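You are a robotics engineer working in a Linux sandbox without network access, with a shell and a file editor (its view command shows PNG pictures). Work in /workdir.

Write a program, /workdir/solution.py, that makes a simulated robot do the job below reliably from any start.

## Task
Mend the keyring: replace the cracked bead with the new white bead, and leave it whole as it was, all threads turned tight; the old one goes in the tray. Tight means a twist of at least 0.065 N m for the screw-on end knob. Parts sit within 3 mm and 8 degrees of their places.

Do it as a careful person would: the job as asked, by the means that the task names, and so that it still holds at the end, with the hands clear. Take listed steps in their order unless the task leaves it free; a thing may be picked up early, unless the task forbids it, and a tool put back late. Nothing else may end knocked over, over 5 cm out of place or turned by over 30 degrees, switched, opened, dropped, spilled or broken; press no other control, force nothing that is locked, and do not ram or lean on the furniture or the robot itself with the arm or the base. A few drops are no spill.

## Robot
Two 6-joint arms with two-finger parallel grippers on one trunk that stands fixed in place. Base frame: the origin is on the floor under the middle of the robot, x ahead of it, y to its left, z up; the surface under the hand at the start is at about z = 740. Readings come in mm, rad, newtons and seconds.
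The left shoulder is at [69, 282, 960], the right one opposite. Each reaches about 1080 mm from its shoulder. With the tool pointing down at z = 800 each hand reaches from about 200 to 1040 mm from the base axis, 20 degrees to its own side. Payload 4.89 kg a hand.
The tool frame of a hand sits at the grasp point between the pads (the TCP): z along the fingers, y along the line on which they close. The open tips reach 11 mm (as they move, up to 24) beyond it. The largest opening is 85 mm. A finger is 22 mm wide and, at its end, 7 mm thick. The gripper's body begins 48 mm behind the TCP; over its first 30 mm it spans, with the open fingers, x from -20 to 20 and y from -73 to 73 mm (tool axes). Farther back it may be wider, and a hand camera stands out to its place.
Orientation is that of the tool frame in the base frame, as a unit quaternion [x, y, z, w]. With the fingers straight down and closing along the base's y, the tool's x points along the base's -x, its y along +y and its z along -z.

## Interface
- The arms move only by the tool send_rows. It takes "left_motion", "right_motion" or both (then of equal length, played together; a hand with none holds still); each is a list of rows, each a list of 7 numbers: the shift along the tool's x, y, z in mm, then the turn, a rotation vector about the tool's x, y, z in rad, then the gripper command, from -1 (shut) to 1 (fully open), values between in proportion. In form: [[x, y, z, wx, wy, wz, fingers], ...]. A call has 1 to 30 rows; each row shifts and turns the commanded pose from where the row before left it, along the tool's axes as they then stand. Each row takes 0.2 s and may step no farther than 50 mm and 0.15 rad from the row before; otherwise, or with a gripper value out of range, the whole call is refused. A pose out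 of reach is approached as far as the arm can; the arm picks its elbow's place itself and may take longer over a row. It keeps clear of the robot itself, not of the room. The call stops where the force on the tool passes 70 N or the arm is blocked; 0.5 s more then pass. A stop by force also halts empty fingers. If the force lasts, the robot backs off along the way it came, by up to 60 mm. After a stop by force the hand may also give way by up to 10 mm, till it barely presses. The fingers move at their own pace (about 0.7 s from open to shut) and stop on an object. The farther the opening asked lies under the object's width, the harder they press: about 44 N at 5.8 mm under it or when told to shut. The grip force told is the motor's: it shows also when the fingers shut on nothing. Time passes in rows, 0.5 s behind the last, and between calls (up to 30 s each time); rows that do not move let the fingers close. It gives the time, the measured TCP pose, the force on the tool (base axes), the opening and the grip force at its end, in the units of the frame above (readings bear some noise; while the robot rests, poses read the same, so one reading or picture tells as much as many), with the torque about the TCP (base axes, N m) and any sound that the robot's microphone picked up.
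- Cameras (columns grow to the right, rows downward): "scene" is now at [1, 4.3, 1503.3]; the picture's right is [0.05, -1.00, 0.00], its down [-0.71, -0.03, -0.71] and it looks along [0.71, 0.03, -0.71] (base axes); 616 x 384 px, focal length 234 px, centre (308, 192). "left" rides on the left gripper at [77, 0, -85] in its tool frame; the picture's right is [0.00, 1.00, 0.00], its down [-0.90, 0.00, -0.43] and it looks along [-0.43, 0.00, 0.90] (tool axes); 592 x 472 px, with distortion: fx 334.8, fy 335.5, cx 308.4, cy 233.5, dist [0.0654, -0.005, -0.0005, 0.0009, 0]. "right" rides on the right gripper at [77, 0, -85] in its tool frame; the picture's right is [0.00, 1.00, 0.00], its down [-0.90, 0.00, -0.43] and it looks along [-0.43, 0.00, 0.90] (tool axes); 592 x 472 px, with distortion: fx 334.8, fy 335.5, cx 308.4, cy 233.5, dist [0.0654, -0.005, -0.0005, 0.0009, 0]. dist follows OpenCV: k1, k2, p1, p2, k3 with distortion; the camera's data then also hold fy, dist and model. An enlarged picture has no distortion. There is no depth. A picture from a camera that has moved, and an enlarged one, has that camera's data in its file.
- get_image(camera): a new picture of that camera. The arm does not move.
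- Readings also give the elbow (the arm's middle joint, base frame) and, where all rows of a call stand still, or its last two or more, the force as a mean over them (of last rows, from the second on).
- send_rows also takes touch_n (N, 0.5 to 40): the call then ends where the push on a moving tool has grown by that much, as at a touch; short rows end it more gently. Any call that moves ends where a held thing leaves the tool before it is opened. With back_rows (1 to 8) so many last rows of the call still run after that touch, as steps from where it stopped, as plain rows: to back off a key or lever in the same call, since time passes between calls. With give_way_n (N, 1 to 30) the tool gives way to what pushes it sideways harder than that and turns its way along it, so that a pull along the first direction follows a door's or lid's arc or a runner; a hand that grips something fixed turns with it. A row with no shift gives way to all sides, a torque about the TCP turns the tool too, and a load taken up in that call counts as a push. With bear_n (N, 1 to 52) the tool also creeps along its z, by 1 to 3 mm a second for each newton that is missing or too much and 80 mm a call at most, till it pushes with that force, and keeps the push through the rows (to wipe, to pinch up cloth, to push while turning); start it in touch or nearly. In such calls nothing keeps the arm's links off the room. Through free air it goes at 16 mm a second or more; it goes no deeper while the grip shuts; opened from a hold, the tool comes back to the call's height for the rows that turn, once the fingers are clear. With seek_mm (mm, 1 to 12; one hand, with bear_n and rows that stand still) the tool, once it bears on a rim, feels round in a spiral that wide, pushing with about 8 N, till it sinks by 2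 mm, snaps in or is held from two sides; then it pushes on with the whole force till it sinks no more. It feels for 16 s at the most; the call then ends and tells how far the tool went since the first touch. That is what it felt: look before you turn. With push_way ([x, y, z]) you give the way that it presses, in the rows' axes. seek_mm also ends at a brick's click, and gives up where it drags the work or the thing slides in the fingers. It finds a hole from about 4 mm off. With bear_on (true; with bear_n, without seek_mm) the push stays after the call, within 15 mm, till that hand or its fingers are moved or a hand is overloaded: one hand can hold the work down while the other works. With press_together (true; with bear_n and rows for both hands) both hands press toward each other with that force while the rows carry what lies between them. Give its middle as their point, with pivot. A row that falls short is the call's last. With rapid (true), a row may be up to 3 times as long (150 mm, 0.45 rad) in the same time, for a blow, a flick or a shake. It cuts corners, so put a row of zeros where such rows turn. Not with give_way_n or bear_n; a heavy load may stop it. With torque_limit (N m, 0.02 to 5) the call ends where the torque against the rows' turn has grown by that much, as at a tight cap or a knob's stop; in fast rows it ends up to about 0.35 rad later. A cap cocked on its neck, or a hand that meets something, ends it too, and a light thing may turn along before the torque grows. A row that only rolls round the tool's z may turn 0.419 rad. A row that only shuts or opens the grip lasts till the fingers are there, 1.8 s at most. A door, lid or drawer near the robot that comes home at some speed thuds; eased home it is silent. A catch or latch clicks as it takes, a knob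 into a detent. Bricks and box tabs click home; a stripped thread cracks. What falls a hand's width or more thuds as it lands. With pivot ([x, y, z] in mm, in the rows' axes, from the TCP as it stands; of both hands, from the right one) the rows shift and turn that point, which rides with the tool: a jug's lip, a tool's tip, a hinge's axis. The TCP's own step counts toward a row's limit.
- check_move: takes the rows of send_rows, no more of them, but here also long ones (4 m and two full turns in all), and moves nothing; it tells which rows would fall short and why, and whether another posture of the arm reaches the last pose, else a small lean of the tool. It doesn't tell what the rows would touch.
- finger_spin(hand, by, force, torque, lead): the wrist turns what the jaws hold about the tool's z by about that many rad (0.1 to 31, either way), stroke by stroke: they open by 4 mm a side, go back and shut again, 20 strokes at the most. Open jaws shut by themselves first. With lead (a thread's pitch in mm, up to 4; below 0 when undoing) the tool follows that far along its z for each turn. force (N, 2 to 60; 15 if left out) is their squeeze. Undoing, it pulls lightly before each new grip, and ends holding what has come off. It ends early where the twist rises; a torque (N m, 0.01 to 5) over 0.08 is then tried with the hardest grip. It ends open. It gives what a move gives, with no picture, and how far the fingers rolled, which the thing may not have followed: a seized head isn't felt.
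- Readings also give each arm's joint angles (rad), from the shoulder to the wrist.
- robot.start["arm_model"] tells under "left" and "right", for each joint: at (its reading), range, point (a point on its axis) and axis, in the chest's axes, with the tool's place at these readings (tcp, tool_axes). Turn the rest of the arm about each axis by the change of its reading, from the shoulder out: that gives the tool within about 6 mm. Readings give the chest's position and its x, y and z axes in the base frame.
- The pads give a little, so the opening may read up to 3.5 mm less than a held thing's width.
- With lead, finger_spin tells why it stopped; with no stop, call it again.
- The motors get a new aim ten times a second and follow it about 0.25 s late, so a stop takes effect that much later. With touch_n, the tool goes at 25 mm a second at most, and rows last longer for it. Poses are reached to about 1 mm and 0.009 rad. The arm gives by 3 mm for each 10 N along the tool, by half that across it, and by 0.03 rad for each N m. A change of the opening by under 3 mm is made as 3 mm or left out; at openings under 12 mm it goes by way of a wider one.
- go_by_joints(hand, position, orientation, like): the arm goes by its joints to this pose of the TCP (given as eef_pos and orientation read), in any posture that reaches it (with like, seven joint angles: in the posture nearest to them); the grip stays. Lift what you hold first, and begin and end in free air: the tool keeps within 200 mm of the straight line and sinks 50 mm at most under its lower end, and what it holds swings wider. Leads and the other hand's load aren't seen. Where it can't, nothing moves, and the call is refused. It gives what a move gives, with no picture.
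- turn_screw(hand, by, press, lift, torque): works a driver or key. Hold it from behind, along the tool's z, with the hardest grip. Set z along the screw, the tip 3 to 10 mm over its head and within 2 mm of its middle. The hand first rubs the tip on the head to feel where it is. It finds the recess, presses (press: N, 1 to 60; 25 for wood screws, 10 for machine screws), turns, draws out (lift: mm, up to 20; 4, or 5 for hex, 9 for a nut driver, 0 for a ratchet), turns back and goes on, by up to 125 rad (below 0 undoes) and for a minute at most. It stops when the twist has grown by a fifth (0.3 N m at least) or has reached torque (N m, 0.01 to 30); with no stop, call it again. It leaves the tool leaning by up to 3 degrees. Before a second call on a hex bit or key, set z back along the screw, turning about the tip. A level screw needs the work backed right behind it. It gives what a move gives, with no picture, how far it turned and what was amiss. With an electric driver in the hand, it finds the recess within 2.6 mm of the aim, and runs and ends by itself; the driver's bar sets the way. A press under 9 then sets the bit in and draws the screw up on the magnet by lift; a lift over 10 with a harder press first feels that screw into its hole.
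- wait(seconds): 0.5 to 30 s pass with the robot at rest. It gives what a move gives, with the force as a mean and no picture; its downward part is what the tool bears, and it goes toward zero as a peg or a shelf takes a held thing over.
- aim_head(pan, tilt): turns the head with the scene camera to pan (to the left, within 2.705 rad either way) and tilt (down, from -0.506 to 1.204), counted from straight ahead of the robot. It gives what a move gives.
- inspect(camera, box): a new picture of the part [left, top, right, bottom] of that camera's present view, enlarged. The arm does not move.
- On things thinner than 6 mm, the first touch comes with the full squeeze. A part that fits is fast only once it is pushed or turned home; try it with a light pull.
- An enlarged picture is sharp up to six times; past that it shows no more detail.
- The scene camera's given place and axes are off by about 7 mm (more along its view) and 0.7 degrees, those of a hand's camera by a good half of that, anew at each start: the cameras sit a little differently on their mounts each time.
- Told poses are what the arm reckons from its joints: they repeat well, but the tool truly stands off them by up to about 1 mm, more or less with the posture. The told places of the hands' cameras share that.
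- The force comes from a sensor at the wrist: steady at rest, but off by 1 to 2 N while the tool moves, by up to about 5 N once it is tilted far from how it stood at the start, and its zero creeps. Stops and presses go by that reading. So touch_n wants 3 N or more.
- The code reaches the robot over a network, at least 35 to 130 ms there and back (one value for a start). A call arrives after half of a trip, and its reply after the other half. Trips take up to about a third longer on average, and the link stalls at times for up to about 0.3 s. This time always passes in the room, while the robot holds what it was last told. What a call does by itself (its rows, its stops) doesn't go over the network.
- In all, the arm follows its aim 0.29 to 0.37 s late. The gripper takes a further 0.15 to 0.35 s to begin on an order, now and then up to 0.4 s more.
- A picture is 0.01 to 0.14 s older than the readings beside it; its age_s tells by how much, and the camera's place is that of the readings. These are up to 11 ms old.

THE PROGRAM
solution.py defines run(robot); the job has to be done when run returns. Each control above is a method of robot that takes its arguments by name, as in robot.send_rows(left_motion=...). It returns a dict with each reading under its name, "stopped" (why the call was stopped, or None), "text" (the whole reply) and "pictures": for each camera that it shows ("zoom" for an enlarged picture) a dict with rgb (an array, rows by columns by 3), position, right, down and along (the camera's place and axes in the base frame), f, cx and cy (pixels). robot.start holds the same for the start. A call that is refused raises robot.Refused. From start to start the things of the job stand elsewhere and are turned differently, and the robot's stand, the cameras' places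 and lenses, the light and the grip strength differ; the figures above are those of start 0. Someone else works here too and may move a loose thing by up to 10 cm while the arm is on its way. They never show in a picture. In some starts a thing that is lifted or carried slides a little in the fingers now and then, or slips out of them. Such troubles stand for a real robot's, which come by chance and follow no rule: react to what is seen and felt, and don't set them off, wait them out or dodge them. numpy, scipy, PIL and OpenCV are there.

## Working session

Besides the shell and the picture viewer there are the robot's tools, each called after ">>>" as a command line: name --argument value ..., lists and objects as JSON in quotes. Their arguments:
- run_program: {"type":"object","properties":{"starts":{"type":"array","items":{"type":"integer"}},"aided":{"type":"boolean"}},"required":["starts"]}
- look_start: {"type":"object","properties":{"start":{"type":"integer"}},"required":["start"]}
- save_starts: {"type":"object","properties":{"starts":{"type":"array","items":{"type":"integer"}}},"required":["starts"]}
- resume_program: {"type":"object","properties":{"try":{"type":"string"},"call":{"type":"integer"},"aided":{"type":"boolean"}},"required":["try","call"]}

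Start 0 reads:
t: 0.0
left_eef_pos: [609.8, 323.4, 1029.7]
left_orientation: [0.0, 1.0, 0.0, 0.001]
left_force: [0.0, 0.0, 0.0]
left_torque: [0.0, 0.0, 0.0]
left_finger_gap: 85.3
left_grasp_force: 0.1
left_joint angles: [-0.068, 0.154, 0.0, 1.698, 1.854, 1.571, -0.068]
left_elbow: [124.9, 417.1, 1379.9]
right_eef_pos: [665.7, -234.4, 1056.1]
right_orientation: [0.0, 1.0, 0.0, 0.0]
right_force: [0.0, 0.0, 0.0]
right_torque: [0.0, 0.0, 0.0]
right_finger_gap: 85.3
right_grasp_force: 0.1
right_joint angles: [0.084, 0.318, 0.0, 1.421, 1.738, 1.571, 0.084]
right_elbow: [191.9, -402.1, 1364.0]
chest position: [0.1, 0.1, 960.1]
chest axes: [[1.0, 0.0, 0.0], [0.0, 1.0, 0.0], [0.0, 0.0, 1.0]]
head pan, tilt: [0.049, 0.785]
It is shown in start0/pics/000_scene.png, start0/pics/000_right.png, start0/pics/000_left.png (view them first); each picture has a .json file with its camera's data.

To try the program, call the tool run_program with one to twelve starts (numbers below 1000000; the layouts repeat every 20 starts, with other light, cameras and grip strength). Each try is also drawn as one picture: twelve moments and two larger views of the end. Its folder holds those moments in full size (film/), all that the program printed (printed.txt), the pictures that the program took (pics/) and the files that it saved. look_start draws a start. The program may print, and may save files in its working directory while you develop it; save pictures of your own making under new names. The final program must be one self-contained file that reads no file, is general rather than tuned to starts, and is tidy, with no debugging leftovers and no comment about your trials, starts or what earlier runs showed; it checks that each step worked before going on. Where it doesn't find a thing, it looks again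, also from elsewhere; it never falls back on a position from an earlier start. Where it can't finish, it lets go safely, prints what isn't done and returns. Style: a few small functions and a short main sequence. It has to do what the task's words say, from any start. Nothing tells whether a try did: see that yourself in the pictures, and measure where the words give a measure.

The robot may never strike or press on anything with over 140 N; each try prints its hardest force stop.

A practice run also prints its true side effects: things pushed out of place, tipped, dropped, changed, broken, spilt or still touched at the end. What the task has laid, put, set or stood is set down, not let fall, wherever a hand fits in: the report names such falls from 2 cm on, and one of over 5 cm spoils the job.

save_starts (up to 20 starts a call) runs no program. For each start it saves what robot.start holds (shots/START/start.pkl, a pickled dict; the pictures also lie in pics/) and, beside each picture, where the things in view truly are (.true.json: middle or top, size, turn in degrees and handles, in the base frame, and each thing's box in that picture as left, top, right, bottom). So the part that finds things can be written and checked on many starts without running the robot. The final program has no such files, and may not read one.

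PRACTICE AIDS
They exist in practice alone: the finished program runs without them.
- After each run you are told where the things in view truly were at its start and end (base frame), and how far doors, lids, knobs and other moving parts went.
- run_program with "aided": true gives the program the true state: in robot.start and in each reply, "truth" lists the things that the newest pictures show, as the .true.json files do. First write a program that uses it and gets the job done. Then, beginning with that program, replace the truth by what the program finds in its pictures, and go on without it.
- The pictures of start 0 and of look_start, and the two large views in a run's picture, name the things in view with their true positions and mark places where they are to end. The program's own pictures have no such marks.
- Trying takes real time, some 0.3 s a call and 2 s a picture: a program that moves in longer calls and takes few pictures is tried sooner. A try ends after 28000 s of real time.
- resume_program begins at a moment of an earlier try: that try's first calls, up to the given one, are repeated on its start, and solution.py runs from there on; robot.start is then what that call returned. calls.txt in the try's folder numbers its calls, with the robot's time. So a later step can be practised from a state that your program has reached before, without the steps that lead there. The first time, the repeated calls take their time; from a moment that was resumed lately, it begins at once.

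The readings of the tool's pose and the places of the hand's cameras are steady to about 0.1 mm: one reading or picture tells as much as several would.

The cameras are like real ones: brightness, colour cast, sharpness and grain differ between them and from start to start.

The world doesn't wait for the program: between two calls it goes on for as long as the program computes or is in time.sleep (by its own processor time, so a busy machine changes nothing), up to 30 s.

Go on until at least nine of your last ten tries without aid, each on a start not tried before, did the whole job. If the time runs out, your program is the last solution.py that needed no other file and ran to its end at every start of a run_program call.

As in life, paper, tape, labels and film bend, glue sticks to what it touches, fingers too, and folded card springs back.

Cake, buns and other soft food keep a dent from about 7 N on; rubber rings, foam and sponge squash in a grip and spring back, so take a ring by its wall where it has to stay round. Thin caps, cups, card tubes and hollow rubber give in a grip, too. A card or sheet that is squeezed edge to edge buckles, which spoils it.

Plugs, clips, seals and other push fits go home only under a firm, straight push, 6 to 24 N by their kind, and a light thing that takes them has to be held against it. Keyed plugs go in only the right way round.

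```bash
cd /workdir; ls -laR . | head -50; cat start0/pics/*.json
```

```text
.:
total 16
drwxr-xr-x  4 agent agent 4096 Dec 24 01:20 .
drwxr-xr-x 22 root  root  4096 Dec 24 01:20 ..
drwxr-xr-x  2 agent agent 4096 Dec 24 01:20 pics
drwxr-xr-x  3 agent agent 4096 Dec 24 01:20 start0

./pics:
total 8
drwxr-xr-x 2 agent agent 4096 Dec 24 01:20 .
drwxr-xr-x 4 agent agent 4096 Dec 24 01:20 ..

./start0:
total 12
drwxr-xr-x 3 agent agent 4096 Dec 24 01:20 .
drwxr-xr-x 4 agent agent 4096 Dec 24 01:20 ..
drwxr-xr-x 2 agent agent 4096 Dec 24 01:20 pics

./start0/pics:
total 992
drwxr-xr-x 2 agent agent   4096 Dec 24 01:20 .
drwxr-xr-x 3 agent agent   4096 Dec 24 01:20 ..
-rw-r--r-- 1 agent agent    269 Jan  1  1970 000_left.json
-rw-r--r-- 1 agent agent 389551 Jan  1  1970 000_left.png
-rw-r--r-- 1 agent agent    274 Jan  1  1970 000_right.json
-rw-r--r-- 1 agent agent 292339 Jan  1  1970 000_right.png
-rw-r--r-- 1 agent agent    192 Jan  1  1970 000_scene.json
-rw-r--r-- 1 agent agent 305039 Jan  1  1970 000_scene.png
{"position": [533.4, 321.7, 1113.0], "right": [0.0012, 1.0, 0.0], "down": [0.9024, -0.0011, 0.4309], "along": [0.4309, -0.0005, -0.9024], "f": 334.8, "cx": 308.4, "cy": 233.5, "fy": 335.5, "dist": [0.0654, -0.005, -0.0005, 0.0009, 0], "model": "radial", "age_s": 0.065}{"position": [588.3, -234.1, 1141.7], "right": [0.0008, 1.0, -0.0002], "down": [0.9032, -0.0007, 0.4292], "along": [0.4292, -0.0005, -0.9032], "f": 334.8, "cx": 308.4, "cy": 233.5, "fy": 335.5, "dist": [0.0654, -0.005, -0.0005, 0.0009, 0], "model": "radial", "age_s": 0.093}{"position": [1.0, 4.3, 1503.3], "right": [0.0489, -0.9988, 0.0], "down": [-0.7066, -0.0346, -0.7068], "along": [0.7059, 0.0346, -0.7074], "f": 234.2, "cx": 308.0, "cy": 192.0, "age_s": 0.086}
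```

View /workdir/start0/pics/000_scene.png

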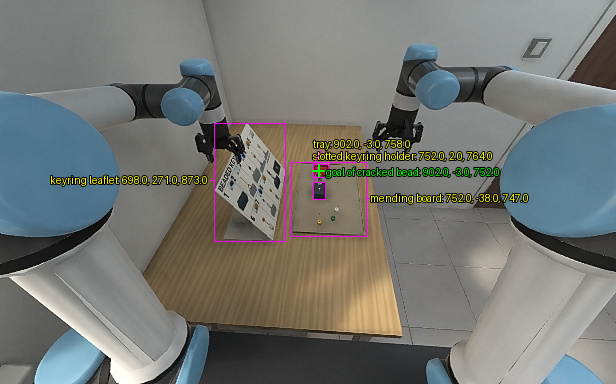

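View /workdir/start0/pics/000_right.png

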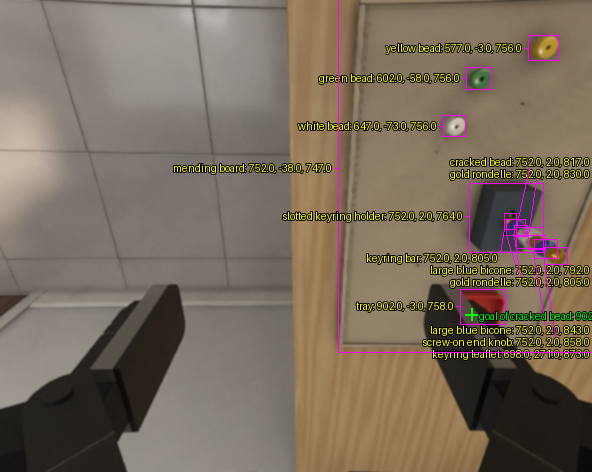

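View /workdir/start0/pics/000_left.png

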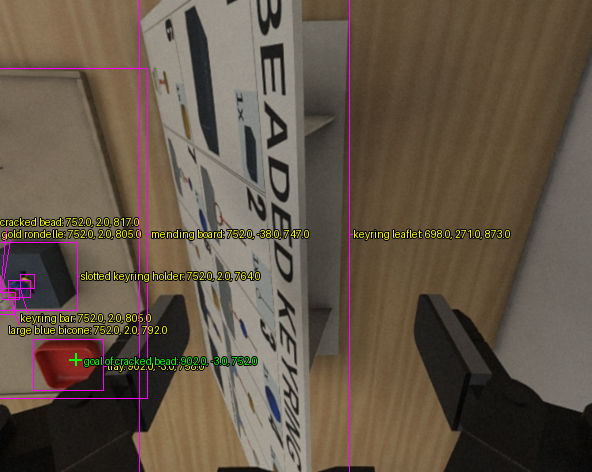

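>>> save_starts --starts '[0,1,2,3,4,5,6,7,8,9,10,11,12,13,14,15,16,17,18,19]'

```text
shots/0: start.pkl, pics/000_scene.true.json, pics/000_right.true.json, pics/000_left.true.json
shots/1: start.pkl, pics/000_scene.true.json, pics/000_right.true.json, pics/000_left.true.json
shots/2: start.pkl, pics/000_scene.true.json, pics/000_right.true.json, pics/000_left.true.json
shots/3: start.pkl, pics/000_scene.true.json, pics/000_right.true.json, pics/000_left.true.json
shots/4: start.pkl, pics/000_scene.true.json, pics/000_right.true.json, pics/000_left.true.json
shots/5: start.pkl, pics/000_scene.true.json, pics/000_right.true.json, pics/000_left.true.json
shots/6: start.pkl, pics/000_scene.true.json, pics/000_right.true.json, pics/000_left.true.json
shots/7: start.pkl, pics/000_scene.true.json, pics/000_right.true.json, pics/000_left.true.json
shots/8: start.pkl, pics/000_scene.true.json, pics/000_right.true.json, pics/000_left.true.json
shots/9: start.pkl, pics/000_scene.true.json, pics/000_right.true.json, pics/000_left.true.json
shots/10: start.pkl, pics/000_scene.true.json, pics/000_right.true.json, pics/000_left.true.json
shots/11: start.pkl, pics/000_scene.true.json, pics/000_right.true.json, pics/000_left.true.json
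shots/12: start.pkl, pics/000_scene.true.json, pics/000_right.true.json, pics/000_left.true.json
shots/13: start.pkl, pics/000_scene.true.json, pics/000_right.true.json, pics/000_left.true.json
shots/14: start.pkl, pics/000_scene.true.json, pics/000_right.true.json, pics/000_left.true.json
shots/15: start.pkl, pics/000_scene.true.json, pics/000_right.true.json, pics/000_left.true.json
shots/16: start.pkl, pics/000_scene.true.json, pics/000_right.true.json, pics/000_left.true.json
shots/17: start.pkl, pics/000_scene.true.json, pics/000_right.true.json, pics/000_left.true.json
shots/18: start.pkl, pics/000_scene.true.json, pics/000_right.true.json, pics/000_left.true.json
shots/19: start.pkl, pics/000_scene.true.json, pics/000_right.true.json, pics/000_left.true.json
```

```bash
cd /workdir; cat shots/0/pics/000_right.true.json; echo; ls shots/0/pics; python3 -c "
import pickle
d=pickle.load(open('shots/0/start.pkl','rb'))
for k,v in d.items():
    if k!='pictures': print(k,v)
for k,v in d['pictures'].items(): print(k,{a:(b if a!='rgb' else b.shape) for a,b in v.items()})
"; nproc; free -g; python3 -c "import cv2,scipy,numpy;print(cv2.__version__,scipy.__version__,numpy.__version__)"; pip list 2>/dev/null
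```

```text
{"time_s": 0.0, "things": [{"name": "keyring bar", "centre": [752.0, 2.0, 805.0], "size": [29.0, 14.0, 106.0], "yaw": 0.0, "tilt": 0, "foot_top_z": [752.0, 858.0], "box": [504, 213, 516, 229]}, {"name": "large blue bicone", "centre": [752.0, 2.0, 792.0], "size": [18.0, 18.0, 18.0], "yaw": 0.0, "tilt": 0, "foot_top_z": [783.0, 801.0], "box": [506, 219, 525, 235]}, {"name": "gold rondelle", "centre": [752.0, 2.0, 805.0], "size": [14.0, 14.0, 8.0], "yaw": 0.0, "tilt": 0, "foot_top_z": [801.0, 809.0], "box": [514, 225, 527, 236]}, {"name": "white bead", "centre": [647.0, -73.0, 756.0], "size": [19.0, 19.0, 17.0], "yaw": -19.0, "tilt": 0, "foot_top_z": [748.0, 765.0], "box": [443, 115, 465, 136]}, {"name": "gold rondelle", "centre": [752.0, 2.0, 830.0], "size": [14.0, 14.0, 8.0], "yaw": 0.0, "tilt": 0, "foot_top_z": [826.0, 834.0], "box": [528, 235, 545, 249]}, {"name": "large blue bicone", "centre": [752.0, 2.0, 843.0], "size": [18.0, 18.0, 18.0], "yaw": 0.0, "tilt": 0, "foot_top_z": [834.0, 852.0], "box": [534, 239, 557, 258]}, {"name": "screw-on end knob", "centre": [752.0, 2.0, 858.0], "size": [14.0, 14.0, 13.0], "yaw": 0.0, "tilt": 0, "foot_top_z": [852.0, 865.0], "box": [544, 247, 567, 264]}, {"name": "cracked bead", "centre": [752.0, 2.0, 817.0], "size": [19.0, 19.0, 17.0], "yaw": 0.0, "tilt": 0, "foot_top_z": [809.0, 826.0], "box": [516, 227, 543, 248]}, {"name": "tray", "top": [902.0, -3.0, 752.0], "size": [66.0, 66.0], "yaw": 0.0}, {"name": "keyring leaflet", "centre": [698.0, 271.0, 873.0], "size": [420.0, 193.0, 265.0], "yaw": 1.0, "tilt": 0, "foot_top_z": [740.0, 1005.0], "box": [594, 257, 621, 326]}, {"name": "green bead", "centre": [602.0, -58.0, 756.0], "size": [19.0, 19.0, 17.0], "yaw": 0.0, "tilt": 0, "foot_top_z": [748.0, 765.0], "box": [466, 67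, 491, 89]}, {"name": "mending board", "centre": [752.0, -38.0, 747.0], "size": [440.0, 290.0, 14.0], "yaw": 0.0, "tilt": 0, "foot_top_z": [740.0, 754.0], "box": [338, -14, 628, 352]}, {"name": "slotted keyring holder", "centre": [752.0, 2.0, 764.0], "size": [75.0, 50.0, 32.0], "yaw": 0.0, "tilt": 0, "foot_top_z": [748.0, 780.0], "box": [469, 183, 543, 252]}, {"name": "yellow bead", "centre": [577.0, -3.0, 756.0], "size": [19.0, 19.0, 17.0], "yaw": 0.0, "tilt": 0, "foot_top_z": [748.0, 765.0], "box": [528, 35, 559, 60]}, {"name": "tray", "centre": [902.0, -3.0, 758.0], "size": [75.0, 75.0, 20.0], "yaw": 0.0, "tilt": 0, "foot_top_z": [748.0, 768.0], "box": [460, 289, 505, 324]}]}
000_left.json
000_left.png
000_left.true.json
000_right.json
000_right.png
000_right.true.json
000_scene.json
000_scene.png
000_scene.true.json
stopped None
text t: 0.0
left_eef_pos: [609.8, 323.4, 1029.7]
left_orientation: [0.0, 1.0, 0.0, 0.001]
left_force: [0.0, 0.0, 0.0]
left_torque: [0.0, 0.0, 0.0]
left_finger_gap: 85.3
left_grasp_force: 0.1
left_joint angles: [-0.068, 0.154, 0.0, 1.698, 1.854, 1.571, -0.068]
left_elbow: [124.9, 417.1, 1379.9]
right_eef_pos: [665.7, -234.4, 1056.1]
right_orientation: [0.0, 1.0, 0.0, 0.0]
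right_force: [0.0, 0.0, 0.0]
right_torque: [0.0, 0.0, 0.0]
right_finger_gap: 85.3
right_grasp_force: 0.1
right_joint angles: [0.084, 0.318, 0.0, 1.421, 1.738, 1.571, 0.084]
right_elbow: [191.9, -402.1, 1364.0]
chest position: [0.1, 0.1, 960.1]
chest axes: [[1.0, 0.0, 0.0], [0.0, 1.0, 0.0], [0.0, 0.0, 1.0]]
head pan, tilt: [0.049, 0.785]
t 0.0
left_eef_pos [609.8, 323.4, 1029.7]
left_orientation [0.0, 1.0, 0.0, 0.001]
left_force [0.0, 0.0, 0.0]
left_torque [0.0, 0.0, 0.0]
left_finger_gap 85.3
left_grasp_force 0.1
left_joint angles [-0.068, 0.154, 0.0, 1.698, 1.854, 1.571, -0.068]
left_elbow [124.9, 417.1, 1379.9]
right_eef_pos [665.7, -234.4, 1056.1]
right_orientation [0.0, 1.0, 0.0, 0.0]
right_force [0.0, 0.0, 0.0]
right_torque [0.0, 0.0, 0.0]
right_finger_gap 85.3
right_grasp_force 0.1
right_joint angles [0.084, 0.318, 0.0, 1.421, 1.738, 1.571, 0.084]
right_elbow [191.9, -402.1, 1364.0]
chest position [0.1, 0.1, 960.1]
chest axes [[1.0, 0.0, 0.0], [0.0, 1.0, 0.0], [0.0, 0.0, 1.0]]
head pan, tilt [0.049, 0.785]
arm_model {'left': {'at': [-0.06824, 0.15341, 0.0, 1.69786, 1.85284, 1.57097, -0.06877], 'range': [[-2.96706, 2.96706], [-1.65806, 1.95477], [0.0, 0.0], [0.03491, 2.86234], [-1.15192, 4.76475], [-2.96706, 2.96706], [-3.05433, 3.05433]], 'point': [[60.0, 420.0, 0.0], [69.4, 282.3, 0.0], [69.4, 282.3, 0.0], [125.3, 417.4, 420.0], [501.1, 443.2, 311.5], [509.7, 316.5, 311.5], [609.7, 323.3, 211.7]], 'axis': [[0.0, 0.0, -1.0], [-0.0683, 0.9977, 0.0], [0.0, 0.0, 0.0], [-0.0683, 0.9977, 0.0], [0.0683, -0.9977, 0.0], [0.9977, 0.0683, 0.0016], [-0.0016, -0.0003, 1.0]], 'slides': [False, False, False, False, False, False, False], 'tcp': [609.9, 323.4, 69.6], 'tool_axes': [[-1.0, 0.0004, -0.0016], [0.0004, 1.0, 0.0003], [0.0016, 0.0003, -1.0]]}, 'right': {'at': [0.0843, 0.31748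, 0.0, 1.42157, 1.7387, 1.5708, 0.08412], 'range': [[-2.96706, 2.96706], [-1.65806, 1.95477], [0.0, 0.0], [0.03491, 2.86234], [-1.15192, 4.76475], [-2.96706, 2.96706], [-3.05433, 3.05433]], 'point': [[60.0, -420.0, 0.0], [48.4, -282.5, 0.0], [48.4, -282.5, 0.0], [191.6, -401.9, 403.8], [576.7, -369.3, 338.1], [566.0, -242.8, 338.1], [665.6, -234.4, 238.1]], 'axis': [[0.0, 0.0, 1.0], [-0.0841, 0.9965, 0.0], [0.0, 0.0, 0.0], [-0.0841, 0.9965, 0.0], [0.0841, -0.9965, 0.0], [-0.9965, -0.0841, 0.0004], [-0.0003, -0.0001, -1.0]], 'slides': [False, False, False, False, False, False, False], 'tcp': [665.6, -234.4, 96.0], 'tool_axes': [[-1.0, -0.0001, 0.0003], [-0.0001, 1.0, -0.0001], [-0.0003, -0.0001, -1.0]]}}
scene {'position': array([1.0000e+00, 4.3000e+00, 1.5033e+03]), 'right': array([ 0.0489, -0.9988,  0.    ]), 'down': array([-0.7066, -0.0346, -0.7068]), 'along': array([ 0.7059,  0.0346, -0.7074]), 'f': 234.2, 'cx': 308.0, 'cy': 192.0, 'age_s': 0.086, 'rgb': (384, 616, 3)}
right {'position': array([ 588.3, -234.1, 1141.7]), 'right': array([ 8.e-04,  1.e+00, -2.e-04]), 'down': array([ 9.032e-01, -7.000e-04,  4.292e-01]), 'along': array([ 4.292e-01, -5.000e-04, -9.032e-01]), 'f': 334.8, 'cx': 308.4, 'cy': 233.5, 'fy': 335.5, 'dist': array([ 0.0654, -0.005 , -0.0005,  0.0009,  0.    ]), 'model': 'radial', 'age_s': 0.093, 'rgb': (472, 592, 3)}
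left {'position': array([ 533.4,  321.7, 1113. ]), 'right': array([0.0012, 1.    , 0.    ]), 'down': array([ 0.9024, -0.0011,  0.4309]), 'along': array([ 4.309e-01, -5.000e-04, -9.024e-01]), 'f': 334.8, 'cx': 308.4, 'cy': 233.5, 'fy': 335.5, 'dist': array([ 0.0654, -0.005 , -0.0005,  0.0009,  0.    ]), 'model': 'radial', 'age_s': 0.065, 'rgb': (472, 592, 3)}
2
               total        used        free      shared  buff/cache   available
Mem:               3           0           3           0           0           3
Swap:              0           0           0
4.12.0 1.16.1 2.3.5
```

```bash
cd /workdir; python3 -c "
import json,pickle
for s in range(20):
    T={}
    for c in ['scene','right','left']:
        j=json.load(open(f'shots/{s}/pics/000_{c}.true.json'))
        for t in (j if isinstance(j,list) else j['things']):
            T[str({k:v for k,v in t.items() if k!='box'})]=t
    d=pickle.load(open(f'shots/{s}/start.pkl','rb'))
    print('==',s,d['left_eef_pos'],d['right_eef_pos'],d['chest position'],d['head pan, tilt'])
    for k,t in T.items(): print('  ',[v for k,v in t.items() if k!='box'])
" | head -150
```

```text
== 0 [609.8, 323.4, 1029.7] [665.7, -234.4, 1056.1] [0.1, 0.1, 960.1] [0.049, 0.785]
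   ['keyring bar', [752.0, 2.0, 805.0], [29.0, 14.0, 106.0], 0.0, 0, [752.0, 858.0]]
   ['large blue bicone', [752.0, 2.0, 792.0], [18.0, 18.0, 18.0], 0.0, 0, [783.0, 801.0]]
   ['gold rondelle', [752.0, 2.0, 805.0], [14.0, 14.0, 8.0], 0.0, 0, [801.0, 809.0]]
   ['white bead', [647.0, -73.0, 756.0], [19.0, 19.0, 17.0], -19.0, 0, [748.0, 765.0]]
   ['gold rondelle', [752.0, 2.0, 830.0], [14.0, 14.0, 8.0], 0.0, 0, [826.0, 834.0]]
   ['large blue bicone', [752.0, 2.0, 843.0], [18.0, 18.0, 18.0], 0.0, 0, [834.0, 852.0]]
   ['screw-on end knob', [752.0, 2.0, 858.0], [14.0, 14.0, 13.0], 0.0, 0, [852.0, 865.0]]
   ['cracked bead', [752.0, 2.0, 817.0], [19.0, 19.0, 17.0], 0.0, 0, [809.0, 826.0]]
   ['tray', [902.0, -3.0, 752.0], [66.0, 66.0], 0.0]
   ['keyring leaflet', [698.0, 271.0, 873.0], [420.0, 193.0, 265.0], 1.0, 0, [740.0, 1005.0]]
   ['green bead', [602.0, -58.0, 756.0], [19.0, 19.0, 17.0], 0.0, 0, [748.0, 765.0]]
   ['mending board', [752.0, -38.0, 747.0], [440.0, 290.0, 14.0], 0.0, 0, [740.0, 754.0]]
   ['slotted keyring holder', [752.0, 2.0, 764.0], [75.0, 50.0, 32.0], 0.0, 0, [748.0, 780.0]]
   ['yellow bead', [577.0, -3.0, 756.0], [19.0, 19.0, 17.0], 0.0, 0, [748.0, 765.0]]
   ['tray', [902.0, -3.0, 758.0], [75.0, 75.0, 20.0], 0.0, 0, [748.0, 768.0]]
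== 1 [686.3, 301.9, 1043.9] [607.5, -223.9, 1101.1] [0.0, 0.1, 960.2] [0.087, 0.742]
   ['keyring bar', [802.0, 52.0, 805.0], [29.0, 14.0, 106.0], 0.0, 0, [752.0, 858.0]]
   ['large blue bicone', [802.0, 52.0, 792.0], [18.0, 18.0, 18.0], 0.0, 0, [783.0, 801.0]]
   ['gold rondelle', [802.0, 52.0, 805.0], [14.0, 14.0, 8.0], 0.0, 0, [801.0, 809.0]]
   ['white bead', [710.0, 4.0, 756.0], [19.0, 19.0, 17.0], 135.0, 0, [748.0, 765.0]]
   ['gold rondelle', [802.0, 52.0, 830.0], [14.0, 14.0, 8.0], 0.0, 0, [826.0, 834.0]]
   ['large blue bicone', [802.0, 52.0, 843.0], [18.0, 18.0, 18.0], 0.0, 0, [834.0, 852.0]]
   ['screw-on end knob', [802.0, 52.0, 858.0], [14.0, 14.0, 13.0], 0.0, 0, [852.0, 865.0]]
   ['cracked bead', [802.0, 52.0, 817.0], [19.0, 19.0, 17.0], 0.0, 0, [809.0, 826.0]]
   ['tray', [952.0, 47.0, 752.0], [66.0, 66.0], 0.0]
   ['keyring leaflet', [827.0, 298.0, 873.0], [420.0, 193.0, 265.0], 4.0, 0, [740.0, 1005.0]]
   ['yellow bead', [627.0, 47.0, 756.0], [19.0, 19.0, 17.0], 0.0, 0, [748.0, 765.0]]
   ['slotted keyring holder', [802.0, 52.0, 764.0], [75.0, 50.0, 32.0], 0.0, 0, [748.0, 780.0]]
   ['green bead', [652.0, -8.0, 756.0], [19.0, 19.0, 17.0], 0.0, 0, [748.0, 765.0]]
   ['mending board', [802.0, 12.0, 747.0], [440.0, 290.0, 14.0], 0.0, 0, [740.0, 754.0]]
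== 2 [615.0, 263.3, 1111.7] [521.4, -206.1, 1028.3] [0.2, -0.0, 960.0] [0.047, 0.806]
   ['keyring bar', [752.0, 2.0, 805.0], [29.0, 14.0, 106.0], 0.0, 0, [752.0, 858.0]]
   ['large blue bicone', [752.0, 2.0, 792.0], [18.0, 18.0, 18.0], 0.0, 0, [783.0, 801.0]]
   ['gold rondelle', [752.0, 2.0, 805.0], [14.0, 14.0, 8.0], 0.0, 0, [801.0, 809.0]]
   ['white bead', [561.0, -51.0, 756.0], [19.0, 19.0, 17.0], -37.0, 0, [748.0, 765.0]]
   ['gold rondelle', [752.0, 2.0, 830.0], [14.0, 14.0, 8.0], 0.0, 0, [826.0, 834.0]]
   ['large blue bicone', [752.0, 2.0, 843.0], [18.0, 18.0, 18.0], 0.0, 0, [834.0, 852.0]]
   ['screw-on end knob', [752.0, 2.0, 858.0], [14.0, 14.0, 13.0], 0.0, 0, [852.0, 865.0]]
   ['cracked bead', [752.0, 2.0, 817.0], [19.0, 19.0, 17.0], 0.0, 0, [809.0, 826.0]]
   ['tray', [902.0, -3.0, 752.0], [66.0, 66.0], 0.0]
   ['green bead', [602.0, -58.0, 756.0], [19.0, 19.0, 17.0], 0.0, 0, [748.0, 765.0]]
   ['keyring leaflet', [796.0, 269.0, 873.0], [420.0, 193.0, 265.0], 7.0, 0, [740.0, 1005.0]]
   ['yellow bead', [577.0, -3.0, 756.0], [19.0, 19.0, 17.0], 0.0, 0, [748.0, 765.0]]
   ['mending board', [752.0, -38.0, 747.0], [440.0, 290.0, 14.0], 0.0, 0, [740.0, 754.0]]
   ['slotted keyring holder', [752.0, 2.0, 764.0], [75.0, 50.0, 32.0], 0.0, 0, [748.0, 780.0]]
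== 3 [636.5, 276.2, 1032.9] [581.7, -303.7, 1121.3] [0.1, 0.3, 959.8] [0.007, 0.77]
   ['keyring bar', [752.0, 2.0, 805.0], [29.0, 14.0, 106.0], 0.0, 0, [752.0, 858.0]]
   ['large blue bicone', [752.0, 2.0, 792.0], [18.0, 18.0, 18.0], 0.0, 0, [783.0, 801.0]]
   ['gold rondelle', [752.0, 2.0, 805.0], [14.0, 14.0, 8.0], 0.0, 0, [801.0, 809.0]]
   ['white bead', [627.0, -3.0, 756.0], [19.0, 19.0, 17.0], 0.0, 0, [748.0, 765.0]]
   ['gold rondelle', [752.0, 2.0, 830.0], [14.0, 14.0, 8.0], 0.0, 0, [826.0, 834.0]]
   ['large blue bicone', [752.0, 2.0, 843.0], [18.0, 18.0, 18.0], 0.0, 0, [834.0, 852.0]]
   ['screw-on end knob', [752.0, 2.0, 858.0], [14.0, 14.0, 13.0], 0.0, 0, [852.0, 865.0]]
   ['cracked bead', [752.0, 2.0, 817.0], [19.0, 19.0, 17.0], 0.0, 0, [809.0, 826.0]]
   ['tray', [902.0, -3.0, 752.0], [66.0, 66.0], 0.0]
   ['keyring leaflet', [694.0, 265.0, 873.0], [420.0, 193.0, 265.0], 13.0, 0, [740.0, 1005.0]]
   ['yellow bead', [577.0, -3.0, 756.0], [19.0, 19.0, 17.0], 0.0, 0, [748.0, 765.0]]
   ['slotted keyring holder', [752.0, 2.0, 764.0], [75.0, 50.0, 32.0], 0.0, 0, [748.0, 780.0]]
   ['green bead', [602.0, -58.0, 756.0], [19.0, 19.0, 17.0], 0.0, 0, [748.0, 765.0]]
   ['mending board', [752.0, -38.0, 747.0], [440.0, 290.0, 14.0], 0.0, 0, [740.0, 754.0]]
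== 4 [629.1, 320.7, 1115.1] [652.1, -163.6, 1047.9] [-0.0, -0.0, 959.9] [-0.082, 0.749]
   ['keyring bar', [802.0, 52.0, 805.0], [29.0, 14.0, 106.0], 0.0, 0, [752.0, 858.0]]
   ['large blue bicone', [802.0, 52.0, 792.0], [18.0, 18.0, 18.0], 0.0, 0, [783.0, 801.0]]
   ['gold rondelle', [802.0, 52.0, 805.0], [14.0, 14.0, 8.0], 0.0, 0, [801.0, 809.0]]
   ['white bead', [703.0, -52.0, 756.0], [19.0, 19.0, 17.0], -115.0, 0, [748.0, 765.0]]
   ['gold rondelle', [802.0, 52.0, 830.0], [14.0, 14.0, 8.0], 0.0, 0, [826.0, 834.0]]
   ['large blue bicone', [802.0, 52.0, 843.0], [18.0, 18.0, 18.0], 0.0, 0, [834.0, 852.0]]
   ['screw-on end knob', [802.0, 52.0, 858.0], [14.0, 14.0, 13.0], 0.0, 0, [852.0, 865.0]]
   ['cracked bead', [802.0, 52.0, 817.0], [19.0, 19.0, 17.0], 0.0, 0, [809.0, 826.0]]
   ['tray', [952.0, 47.0, 752.0], [66.0, 66.0], 0.0]
   ['keyring leaflet', [750.0, 287.0, 873.0], [420.0, 193.0, 265.0], -3.0, 0, [740.0, 1005.0]]
   ['green bead', [652.0, -8.0, 756.0], [19.0, 19.0, 17.0], 0.0, 0, [748.0, 765.0]]
   ['yellow bead', [627.0, 47.0, 756.0], [19.0, 19.0, 17.0], 0.0, 0, [748.0, 765.0]]
   ['mending board', [802.0, 12.0, 747.0], [440.0, 290.0, 14.0], 0.0, 0, [740.0, 754.0]]
   ['slotted keyring holder', [802.0, 52.0, 764.0], [75.0, 50.0, 32.0], 0.0, 0, [748.0, 780.0]]
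== 5 [548.9, 285.6, 1109.7] [581.9, -150.0, 1053.3] [0.2, -0.0, 959.9] [0.016, 0.777]
   ['white bead', [598.0, 3.0, 756.0], [19.0, 19.0, 17.0], -59.0, 0, [748.0, 765.0]]
   ['tray', [952.0, 47.0, 752.0], [66.0, 66.0], 0.0]
   ['green bead', [652.0, -8.0, 756.0], [19.0, 19.0, 17.0], 0.0, 0, [748.0, 765.0]]
   ['keyring leaflet', [729.0, 315.0, 873.0], [420.0, 193.0, 265.0], -3.0, 0, [740.0, 1005.0]]
   ['yellow bead', [627.0, 47.0, 756.0], [19.0, 19.0, 17.0], 0.0, 0, [748.0, 765.0]]
   ['mending board', [802.0, 12.0, 747.0], [440.0, 290.0, 14.0], 0.0, 0, [740.0, 754.0]]
   ['slotted keyring holder', [802.0, 52.0, 764.0], [75.0, 50.0, 32.0], 0.0, 0, [748.0, 780.0]]
== 6 [522.9, 202.1, 1067.5] [690.8, -307.9, 1039.6] [0.1, 0.1, 960.1] [0.112, 0.763]
   ['keyring bar', [852.0, 52.0, 805.0], [29.0, 14.0, 106.0], 0.0, 0, [752.0, 858.0]]
   ['large blue bicone', [852.0, 52.0, 792.0], [18.0, 18.0, 18.0], 0.0, 0, [783.0, 801.0]]
   ['gold rondelle', [852.0, 52.0, 805.0], [14.0, 14.0, 8.0], 0.0, 0, [801.0, 809.0]]
   ['white bead', [743.0, -26.0, 756.0], [19.0, 19.0, 17.0], -47.0, 0, [748.0, 765.0]]
   ['gold rondelle', [852.0, 52.0, 830.0], [14.0, 14.0, 8.0], 0.0, 0, [826.0, 834.0]]
   ['large blue bicone', [852.0, 52.0, 843.0], [18.0, 18.0, 18.0], 0.0, 0, [834.0, 852.0]]
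   ['screw-on end knob', [852.0, 52.0, 858.0], [14.0, 14.0, 13.0], 0.0, 0, [852.0, 865.0]]
   ['cracked bead', [852.0, 52.0, 817.0], [19.0, 19.0, 17.0], 0.0, 0, [809.0, 826.0]]
   ['tray', [1002.0, 47.0, 752.0], [66.0, 66.0], 0.0]
   ['yellow bead', [677.0, 47.0, 756.0], [19.0, 19.0, 17.0], 0.0, 0, [748.0, 765.0]]
   ['green bead', [702.0, -8.0, 756.0], [19.0, 19.0, 17.0], 0.0, 0, [748.0, 765.0]]
== 7 [524.1, 199.4, 1029.8] [674.5, -344.9, 1060.2] [0.0, 0.0, 960.1] [-0.255, 0.852]
   ['keyring bar', [752.0, 2.0, 805.0], [29.0, 14.0, 106.0], 0.0, 0, [752.0, 858.0]]
   ['white bead', [594.0, -92.0, 756.0], [19.0, 19.0, 17.0], -7.0, 0, [748.0, 765.0]]
   ['tray', [902.0, -3.0, 752.0], [66.0, 66.0], 0.0]
   ['keyring leaflet', [660.0, 235.0, 873.0], [420.0, 193.0, 265.0], 1.0, 0, [740.0, 1005.0]]
   ['yellow bead', [577.0, -3.0, 756.0], [19.0, 19.0, 17.0], 0.0, 0, [748.0, 765.0]]
   ['green bead', [602.0, -58.0, 756.0], [19.0, 19.0, 17.0], 0.0, 0, [748.0, 765.0]]
   ['slotted keyring holder', [752.0, 2.0, 764.0], [75.0, 50.0, 32.0], 0.0, 0, [748.0, 780.0]]
   ['mending board', [752.0, -38.0, 747.0], [440.0, 290.0, 14.0], 0.0, 0, [740.0, 754.0]]
== 8 [534.8, 167.9, 1075.5] [507.6, -237.7, 1038.6] [-0.1, 0.1, 960.1] [-0.075, 0.763]
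   ['keyring bar', [752.0, 2.0, 805.0], [29.0, 14.0, 106.0], 0.0, 0, [752.0, 858.0]]
   ['large blue bicone', [752.0, 2.0, 792.0], [18.0, 18.0, 18.0], 0.0, 0, [783.0, 801.0]]
   ['white bead', [661.0, -93.0, 756.0], [19.0, 19.0, 17.0], -138.0, 0, [748.0, 765.0]]
   ['tray', [902.0, -3.0, 752.0], [66.0, 66.0], 0.0]
   ['green bead', [602.0, -58.0, 756.0], [19.0, 19.0, 17.0], 0.0, 0, [748.0, 765.0]]
   ['yellow bead', [577.0, -3.0, 756.0], [19.0, 19.0, 17.0], 0.0, 0, [748.0, 765.0]]
   ['keyring leaflet', [825.0, 234.0, 873.0], [420.0, 193.0, 265.0], -2.0, 0, [740.0, 1005.0]]
   ['slotted keyring holder', [752.0, 2.0, 764.0], [75.0, 50.0, 32.0], 0.0, 0, [748.0, 780.0]]
   ['mending board', [752.0, -38.0, 747.0], [440.0, 290.0, 14.0], 0.0, 0, [740.0, 754.0]]
== 9 [703.9, 319.3, 1027.4] [530.0, -183.5, 1092.1] [0.0, 0.0, 959.9] [0.04, 0.82]
   ['keyring bar', [752.0, 2.0, 805.0], [29.0, 14.0, 106.0], 0.0, 0, [752.0, 858.0]]
   ['white bead', [559.0, -71.0, 756.0], [19.0, 19.0, 17.0], 79.0, 0, [748.0, 765.0]]
   ['tray', [902.0, -3.0, 752.0], [66.0, 66.0], 0.0]
   ['keyring leaflet', [663.0, 249.0, 873.0], [420.0, 193.0, 265.0], 6.0, 0, [740.0, 1005.0]]
   ['green bead', [602.0, -58.0, 756.0], [19.0, 19.0, 17.0], 0.0, 0, [748.0, 765.0]]
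   ['yellow bead', [577.0, -3.0, 756.0], [19.0, 19.0, 17.0], 0.0, 0, [748.0, 765.0]]
   ['slotted keyring holder', [752.0, 2.0, 764.0], [75.0, 50.0, 32.0], 0.0, 0, [748.0, 780.0]]
   ['mending board', [752.0, -38.0, 747.0], [440.0, 290.0, 14.0], 0.0, 0, [740.0, 754.0]]
== 10 [532.6, 321.9, 1035.4] [538.1, -157.2, 1079.0] [-0.0, 0.1, 959.9] [-0.037, 0.756]
   ['keyring bar', [802.0, 52.0, 805.0], [29.0, 14.0, 106.0], 0.0, 0, [752.0, 858.0]]
   ['large blue bicone', [802.0, 52.0, 792.0], [18.0, 18.0, 18.0], 0.0, 0, [783.0, 801.0]]
   ['gold rondelle', [802.0, 52.0, 805.0], [14.0, 14.0, 8.0], 0.0, 0, [801.0, 809.0]]
   ['white bead', [697.0, 10.0, 756.0], [19.0, 19.0, 17.0], -175.0, 0, [748.0, 765.0]]
   ['gold rondelle', [802.0, 52.0, 830.0], [14.0, 14.0, 8.0], 0.0, 0, [826.0, 834.0]]
   ['cracked bead', [802.0, 52.0, 817.0], [19.0, 19.0, 17.0], 0.0, 0, [809.0, 826.0]]
   ['tray', [952.0, 47.0, 752.0], [66.0, 66.0], 0.0]
   ['keyring leaflet', [727.0, 312.0, 873.0], [420.0, 193.0, 265.0], -5.0, 0, [740.0, 1005.0]]
   ['green bead', [652.0, -8.0, 756.0], [19.0, 19.0, 17.0], 0.0, 0, [748.0, 765.0]]
   ['yellow bead', [627.0, 47.0, 756.0], [19.0, 19.0, 17.0], 0.0, 0, [748.0, 765.0]]
== 11 [583.0, 302.5, 1089.4] [511.2, -230.3, 1127.2] [0.1, 0.0, 960.0] [-0.12, 0.766]
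   ['keyring bar', [752.0, 2.0, 805.0], [29.0, 14.0, 106.0], 0.0, 0, [752.0, 858.0]]
   ['large blue bicone', [752.0, 2.0, 792.0], [18.0, 18.0, 18.0], 0.0, 0, [783.0, 801.0]]
   ['gold rondelle', [752.0, 2.0, 805.0], [14.0, 14.0, 8.0], 0.0, 0, [801.0, 809.0]]
   ['white bead', [650.0, -92.0, 756.0], [19.0, 19.0, 17.0], -119.0, 0, [748.0, 765.0]]
   ['gold rondelle', [752.0, 2.0, 830.0], [14.0, 14.0, 8.0], 0.0, 0, [826.0, 834.0]]
   ['large blue bicone', [752.0, 2.0, 843.0], [18.0, 18.0, 18.0], 0.0, 0, [834.0, 852.0]]
   ['screw-on end knob', [752.0, 2.0, 858.0], [14.0, 14.0, 13.0], 0.0, 0, [852.0, 865.0]]
   ['cracked bead', [752.0, 2.0, 817.0], [19.0, 19.0, 17.0], 0.0, 0, [809.0, 826.0]]
   ['tray', [902.0, -3.0, 752.0], [66.0, 66.0], 0.0]
   ['keyring leaflet', [635.0, 239.0, 873.0], [420.0, 193.0, 265.0], 1.0, 0, [740.0, 1005.0]]
   ['green bead', [602.0, -58.0, 756.0], [19.0, 19.0, 17.0], 0.0, 0, [748.0, 765.0]]
   ['yellow bead', [577.0, -3.0, 756.0], [19.0, 19.0, 17.0], 0.0, 0, [748.0, 765.0]]
== 12 [580.5, 184.1, 1054.5] [507.9, -237.8, 1090.5] [-0.2, 0.0, 960.0] [0.063, 0.834]
   ['keyring bar', [752.0, 2.0, 805.0], [29.0, 14.0, 106.0], 0.0, 0, [752.0, 858.0]]Exception ignored on flushing sys.stdout:
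BrokenPipeError: [Errno 32] Broken pipe
```

```bash
cd /workdir; python3 -c "
import json,pickle,numpy as np
from PIL import Image
ims=[]
for s in range(20):
    T={}
    for c in ['scene','right','left']:
        j=json.load(open(f'shots/{s}/pics/000_{c}.true.json'))
        for t in j['things']:
            if 'centre' in t: T[(t['name'],t['centre'][2])]=t
    d=pickle.load(open(f'shots/{s}/start.pkl','rb'))
    print('==',s,d['left_eef_pos'],d['right_eef_pos'],d['right_orientation'],d['pictures']['scene']['f'],d['pictures']['right']['f'],d['pictures']['right']['rgb'].shape, d['pictures']['right']['position']-d['right_eef_pos'],d['pictures']['right']['along'])
    print('   ', [(k[0][:8],t['centre'],t['yaw']) for k,t in T.items() if k[0][:4] in('keyr','whit','tray','crac','slot','mend')])
    ims.append(d['pictures']['scene']['rgb'])
import cv2
ims=[cv2.resize(i,(616,384)) for i in ims]
Image.fromarray(np.vstack([np.hstack(ims[i*3:i*3+3]) for i in range(4)])).save('pics/sc.png')
"
```

```text
== 0 [609.8, 323.4, 1029.7] [665.7, -234.4, 1056.1] [0.0, 1.0, 0.0, 0.0] 234.2 334.8 (472, 592, 3) [-77.4   0.3  85.6] [ 4.292e-01 -5.000e-04 -9.032e-01]
    [('keyring ', [752.0, 2.0, 805.0], 0.0), ('white be', [647.0, -73.0, 756.0], -19.0), ('cracked ', [752.0, 2.0, 817.0], 0.0), ('keyring ', [698.0, 271.0, 873.0], 1.0), ('mending ', [752.0, -38.0, 747.0], 0.0), ('slotted ', [752.0, 2.0, 764.0], 0.0), ('tray', [902.0, -3.0, 758.0], 0.0)]
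== 1 [686.3, 301.9, 1043.9] [607.5, -223.9, 1101.1] [0.0, 1.0, 0.0, 0.0] 240.9 334.8 (472, 592, 3) [-76.6   0.   85.4] [ 4.302e-01 -1.000e-04 -9.028e-01]
    [('keyring ', [802.0, 52.0, 805.0], 0.0), ('white be', [710.0, 4.0, 756.0], 135.0), ('cracked ', [802.0, 52.0, 817.0], 0.0), ('keyring ', [827.0, 298.0, 873.0], 4.0), ('slotted ', [802.0, 52.0, 764.0], 0.0), ('mending ', [802.0, 12.0, 747.0], 0.0)]
== 2 [615.0, 263.3, 1111.7] [521.4, -206.1, 1028.3] [0.0, 1.0, 0.0, 0.0] 229.5 334.8 (472, 592, 3) [-77.2   0.4  85.2] [ 4.311e-01 -8.000e-04 -9.023e-01]
    [('keyring ', [752.0, 2.0, 805.0], 0.0), ('white be', [561.0, -51.0, 756.0], -37.0), ('cracked ', [752.0, 2.0, 817.0], 0.0), ('keyring ', [796.0, 269.0, 873.0], 7.0), ('mending ', [752.0, -38.0, 747.0], 0.0), ('slotted ', [752.0, 2.0, 764.0], 0.0)]
== 3 [636.5, 276.2, 1032.9] [581.7, -303.7, 1121.3] [0.0, 1.0, 0.0, 0.0] 287.0 334.8 (472, 592, 3) [-77.1   0.1  85.2] [ 0.4297  0.001  -0.903 ]
    [('keyring ', [752.0, 2.0, 805.0], 0.0), ('white be', [627.0, -3.0, 756.0], 0.0), ('cracked ', [752.0, 2.0, 817.0], 0.0), ('keyring ', [694.0, 265.0, 873.0], 13.0), ('slotted ', [752.0, 2.0, 764.0], 0.0), ('mending ', [752.0, -38.0, 747.0], 0.0)]
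== 4 [629.1, 320.7, 1115.1] [652.1, -163.6, 1047.9] [-0.001, 1.0, 0.001, 0.001] 269.9 334.8 (472, 592, 3) [-78.8  -0.4  84.5] [ 0.4321  0.001  -0.9018]
    [('keyring ', [802.0, 52.0, 805.0], 0.0), ('white be', [703.0, -52.0, 756.0], -115.0), ('cracked ', [802.0, 52.0, 817.0], 0.0), ('keyring ', [750.0, 287.0, 873.0], -3.0), ('mending ', [802.0, 12.0, 747.0], 0.0), ('slotted ', [802.0, 52.0, 764.0], 0.0)]
== 5 [548.9, 285.6, 1109.7] [581.9, -150.0, 1053.3] [0.0, 1.0, 0.0, 0.0] 260.0 334.8 (472, 592, 3) [-77.3   0.1  85.4] [ 4.292e-01 -3.000e-04 -9.032e-01]
    [('white be', [598.0, 3.0, 756.0], -59.0), ('keyring ', [729.0, 315.0, 873.0], -3.0), ('mending ', [802.0, 12.0, 747.0], 0.0), ('slotted ', [802.0, 52.0, 764.0], 0.0)]
== 6 [522.9, 202.1, 1067.5] [690.8, -307.9, 1039.6] [-0.001, 1.0, 0.0, 0.0] 232.1 334.8 (472, 592, 3) [-76.6  -0.1  85. ] [ 0.4296  0.0014 -0.903 ]
    [('keyring ', [852.0, 52.0, 805.0], 0.0), ('white be', [743.0, -26.0, 756.0], -47.0), ('cracked ', [852.0, 52.0, 817.0], 0.0)]
== 7 [524.1, 199.4, 1029.8] [674.5, -344.9, 1060.2] [0.001, 1.0, 0.0, 0.0] 229.8 334.8 (472, 592, 3) [-76.6   0.4  85.3] [ 0.4302 -0.0022 -0.9027]
    [('keyring ', [752.0, 2.0, 805.0], 0.0), ('white be', [594.0, -92.0, 756.0], -7.0), ('keyring ', [660.0, 235.0, 873.0], 1.0), ('slotted ', [752.0, 2.0, 764.0], 0.0), ('mending ', [752.0, -38.0, 747.0], 0.0)]
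== 8 [534.8, 167.9, 1075.5] [507.6, -237.7, 1038.6] [0.0, 1.0, 0.0, 0.0] 307.9 334.8 (472, 592, 3) [-76.7   0.4  85.3] [ 4.304e-01 -4.000e-04 -9.026e-01]
    [('keyring ', [752.0, 2.0, 805.0], 0.0), ('white be', [661.0, -93.0, 756.0], -138.0), ('keyring ', [825.0, 234.0, 873.0], -2.0), ('slotted ', [752.0, 2.0, 764.0], 0.0), ('mending ', [752.0, -38.0, 747.0], 0.0)]
== 9 [703.9, 319.3, 1027.4] [530.0, -183.5, 1092.1] [0.001, 1.0, 0.001, -0.001] 270.9 334.8 (472, 592, 3) [-76.8   0.5  85.5] [ 4.280e-01  5.000e-04 -9.038e-01]
    [('keyring ', [752.0, 2.0, 805.0], 0.0), ('white be', [559.0, -71.0, 756.0], 79.0), ('keyring ', [663.0, 249.0, 873.0], 6.0), ('slotted ', [752.0, 2.0, 764.0], 0.0), ('mending ', [752.0, -38.0, 747.0], 0.0)]
== 10 [532.6, 321.9, 1035.4] [538.1, -157.2, 1079.0] [0.0, 1.0, 0.0, 0.0] 245.2 334.8 (472, 592, 3) [-77.1  -0.2  85.7] [ 0.4293  0.0011 -0.9032]
    [('keyring ', [802.0, 52.0, 805.0], 0.0), ('white be', [697.0, 10.0, 756.0], -175.0), ('cracked ', [802.0, 52.0, 817.0], 0.0), ('keyring ', [727.0, 312.0, 873.0], -5.0)]
== 11 [583.0, 302.5, 1089.4] [511.2, -230.3, 1127.2] [0.0, 1.0, 0.0, 0.0] 238.0 334.8 (472, 592, 3) [-76.9   0.2  85.2] [ 0.4303  0.0014 -0.9027]
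    [('keyring ', [752.0, 2.0, 805.0], 0.0), ('white be', [650.0, -92.0, 756.0], -119.0), ('cracked ', [752.0, 2.0, 817.0], 0.0), ('keyring ', [635.0, 239.0, 873.0], 1.0)]
== 12 [580.5, 184.1, 1054.5] [507.9, -237.8, 1090.5] [0.0, 1.0, 0.0, 0.0] 264.8 334.8 (472, 592, 3) [-77.1  -0.3  85.3] [ 4.309e-01 -5.000e-04 -9.024e-01]
    [('keyring ', [752.0, 2.0, 805.0], 0.0), ('white be', [555.0, -40.0, 756.0], 86.0), ('keyring ', [824.0, 248.0, 873.0], 8.0), ('slotted ', [752.0, 2.0, 764.0], 0.0), ('mending ', [752.0, -38.0, 747.0], 0.0)]
== 13 [568.1, 229.7, 1021.8] [530.0, -182.8, 1104.4] [0.0, 1.0, 0.0, 0.0] 252.9 334.8 (472, 592, 3) [-77.    0.2  85.3] [ 4.319e-01  3.000e-04 -9.019e-01]
    [('keyring ', [752.0, 2.0, 805.0], 0.0), ('white be', [644.0, -22.0, 756.0], -143.0), ('cracked ', [752.0, 2.0, 817.0], 0.0), ('keyring ', [795.0, 235.0, 873.0], 1.0), ('slotted ', [752.0, 2.0, 764.0], 0.0), ('mending ', [752.0, -38.0, 747.0], 0.0)]
== 14 [585.6, 299.9, 1036.6] [519.1, -214.1, 1040.8] [-0.001, 1.0, -0.001, 0.001] 299.8 334.8 (472, 592, 3) [-76.8  -0.1  85.2] [ 0.4315 -0.0016 -0.9021]
    [('keyring ', [802.0, 52.0, 805.0], 0.0), ('white be', [706.0, -21.0, 756.0], 123.0), ('cracked ', [802.0, 52.0, 817.0], 0.0), ('keyring ', [759.0, 306.0, 873.0], -4.0), ('slotted ', [802.0, 52.0, 764.0], 0.0)]
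== 15 [570.2, 236.3, 1055.9] [601.0, -218.7, 1110.0] [0.001, 1.0, 0.0, 0.001] 260.4 334.8 (472, 592, 3) [-76.5   0.1  85.2] [ 0.4315 -0.0011 -0.9021]
    [('keyring ', [752.0, 2.0, 805.0], 0.0), ('white be', [627.0, -3.0, 756.0], 0.0), ('cracked ', [752.0, 2.0, 817.0], 0.0), ('keyring ', [735.0, 266.0, 873.0], -3.0), ('slotted ', [752.0, 2.0, 764.0], 0.0), ('mending ', [752.0, -38.0, 747.0], 0.0)]
== 16 [516.5, 217.2, 1126.7] [647.3, -327.0, 1123.4] [0.0, 1.0, 0.0, 0.0] 288.0 334.8 (472, 592, 3) [-76.6   0.1  85.4] [ 4.296e-01 -1.000e-04 -9.030e-01]
    [('keyring ', [752.0, 2.0, 805.0], 0.0), ('white be', [610.0, -93.0, 756.0], 5.0), ('cracked ', [752.0, 2.0, 817.0], 0.0), ('keyring ', [754.0, 250.0, 873.0], -1.0)]
== 17 [653.5, 319.2, 1043.0] [632.7, -330.3, 1081.9] [0.0, 1.0, 0.0, 0.0] 246.6 334.8 (472, 592, 3) [-77.3  -0.1  85.4] [ 4.313e-01  3.000e-04 -9.022e-01]
    [('keyring ', [752.0, 2.0, 805.0], 0.0), ('white be', [658.0, -51.0, 756.0], -106.0), ('cracked ', [752.0, 2.0, 817.0], 0.0), ('keyring ', [742.0, 269.0, 873.0], -5.0), ('slotted ', [752.0, 2.0, 764.0], 0.0)]
== 18 [564.7, 250.9, 1082.5] [638.4, -215.3, 1063.3] [0.0, 1.0, 0.0, 0.0] 230.5 334.8 (472, 592, 3) [-77.7  -0.4  84.8] [ 0.4308  0.0014 -0.9024]
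    [('keyring ', [752.0, 2.0, 805.0], 0.0), ('white be', [640.0, -68.0, 756.0], -85.0), ('cracked ', [752.0, 2.0, 817.0], 0.0), ('keyring ', [659.0, 248.0, 873.0], -8.0), ('mending ', [752.0, -38.0, 747.0], 0.0), ('slotted ', [752.0, 2.0, 764.0], 0.0)]
== 19 [545.2, 256.1, 1074.4] [628.1, -294.7, 1049.0] [0.0, 1.0, 0.0, 0.0] 296.1 334.8 (472, 592, 3) [-76.4  -0.3  85.5] [ 4.312e-01  9.000e-04 -9.023e-01]
    [('keyring ', [752.0, 2.0, 805.0], 0.0), ('white be', [627.0, -3.0, 756.0], 0.0), ('cracked ', [752.0, 2.0, 817.0], 0.0), ('keyring ', [824.0, 246.0, 873.0], -6.0), ('mending ', [752.0, -38.0, 747.0], 0.0), ('slotted ', [752.0, 2.0, 764.0], 0.0)]
```

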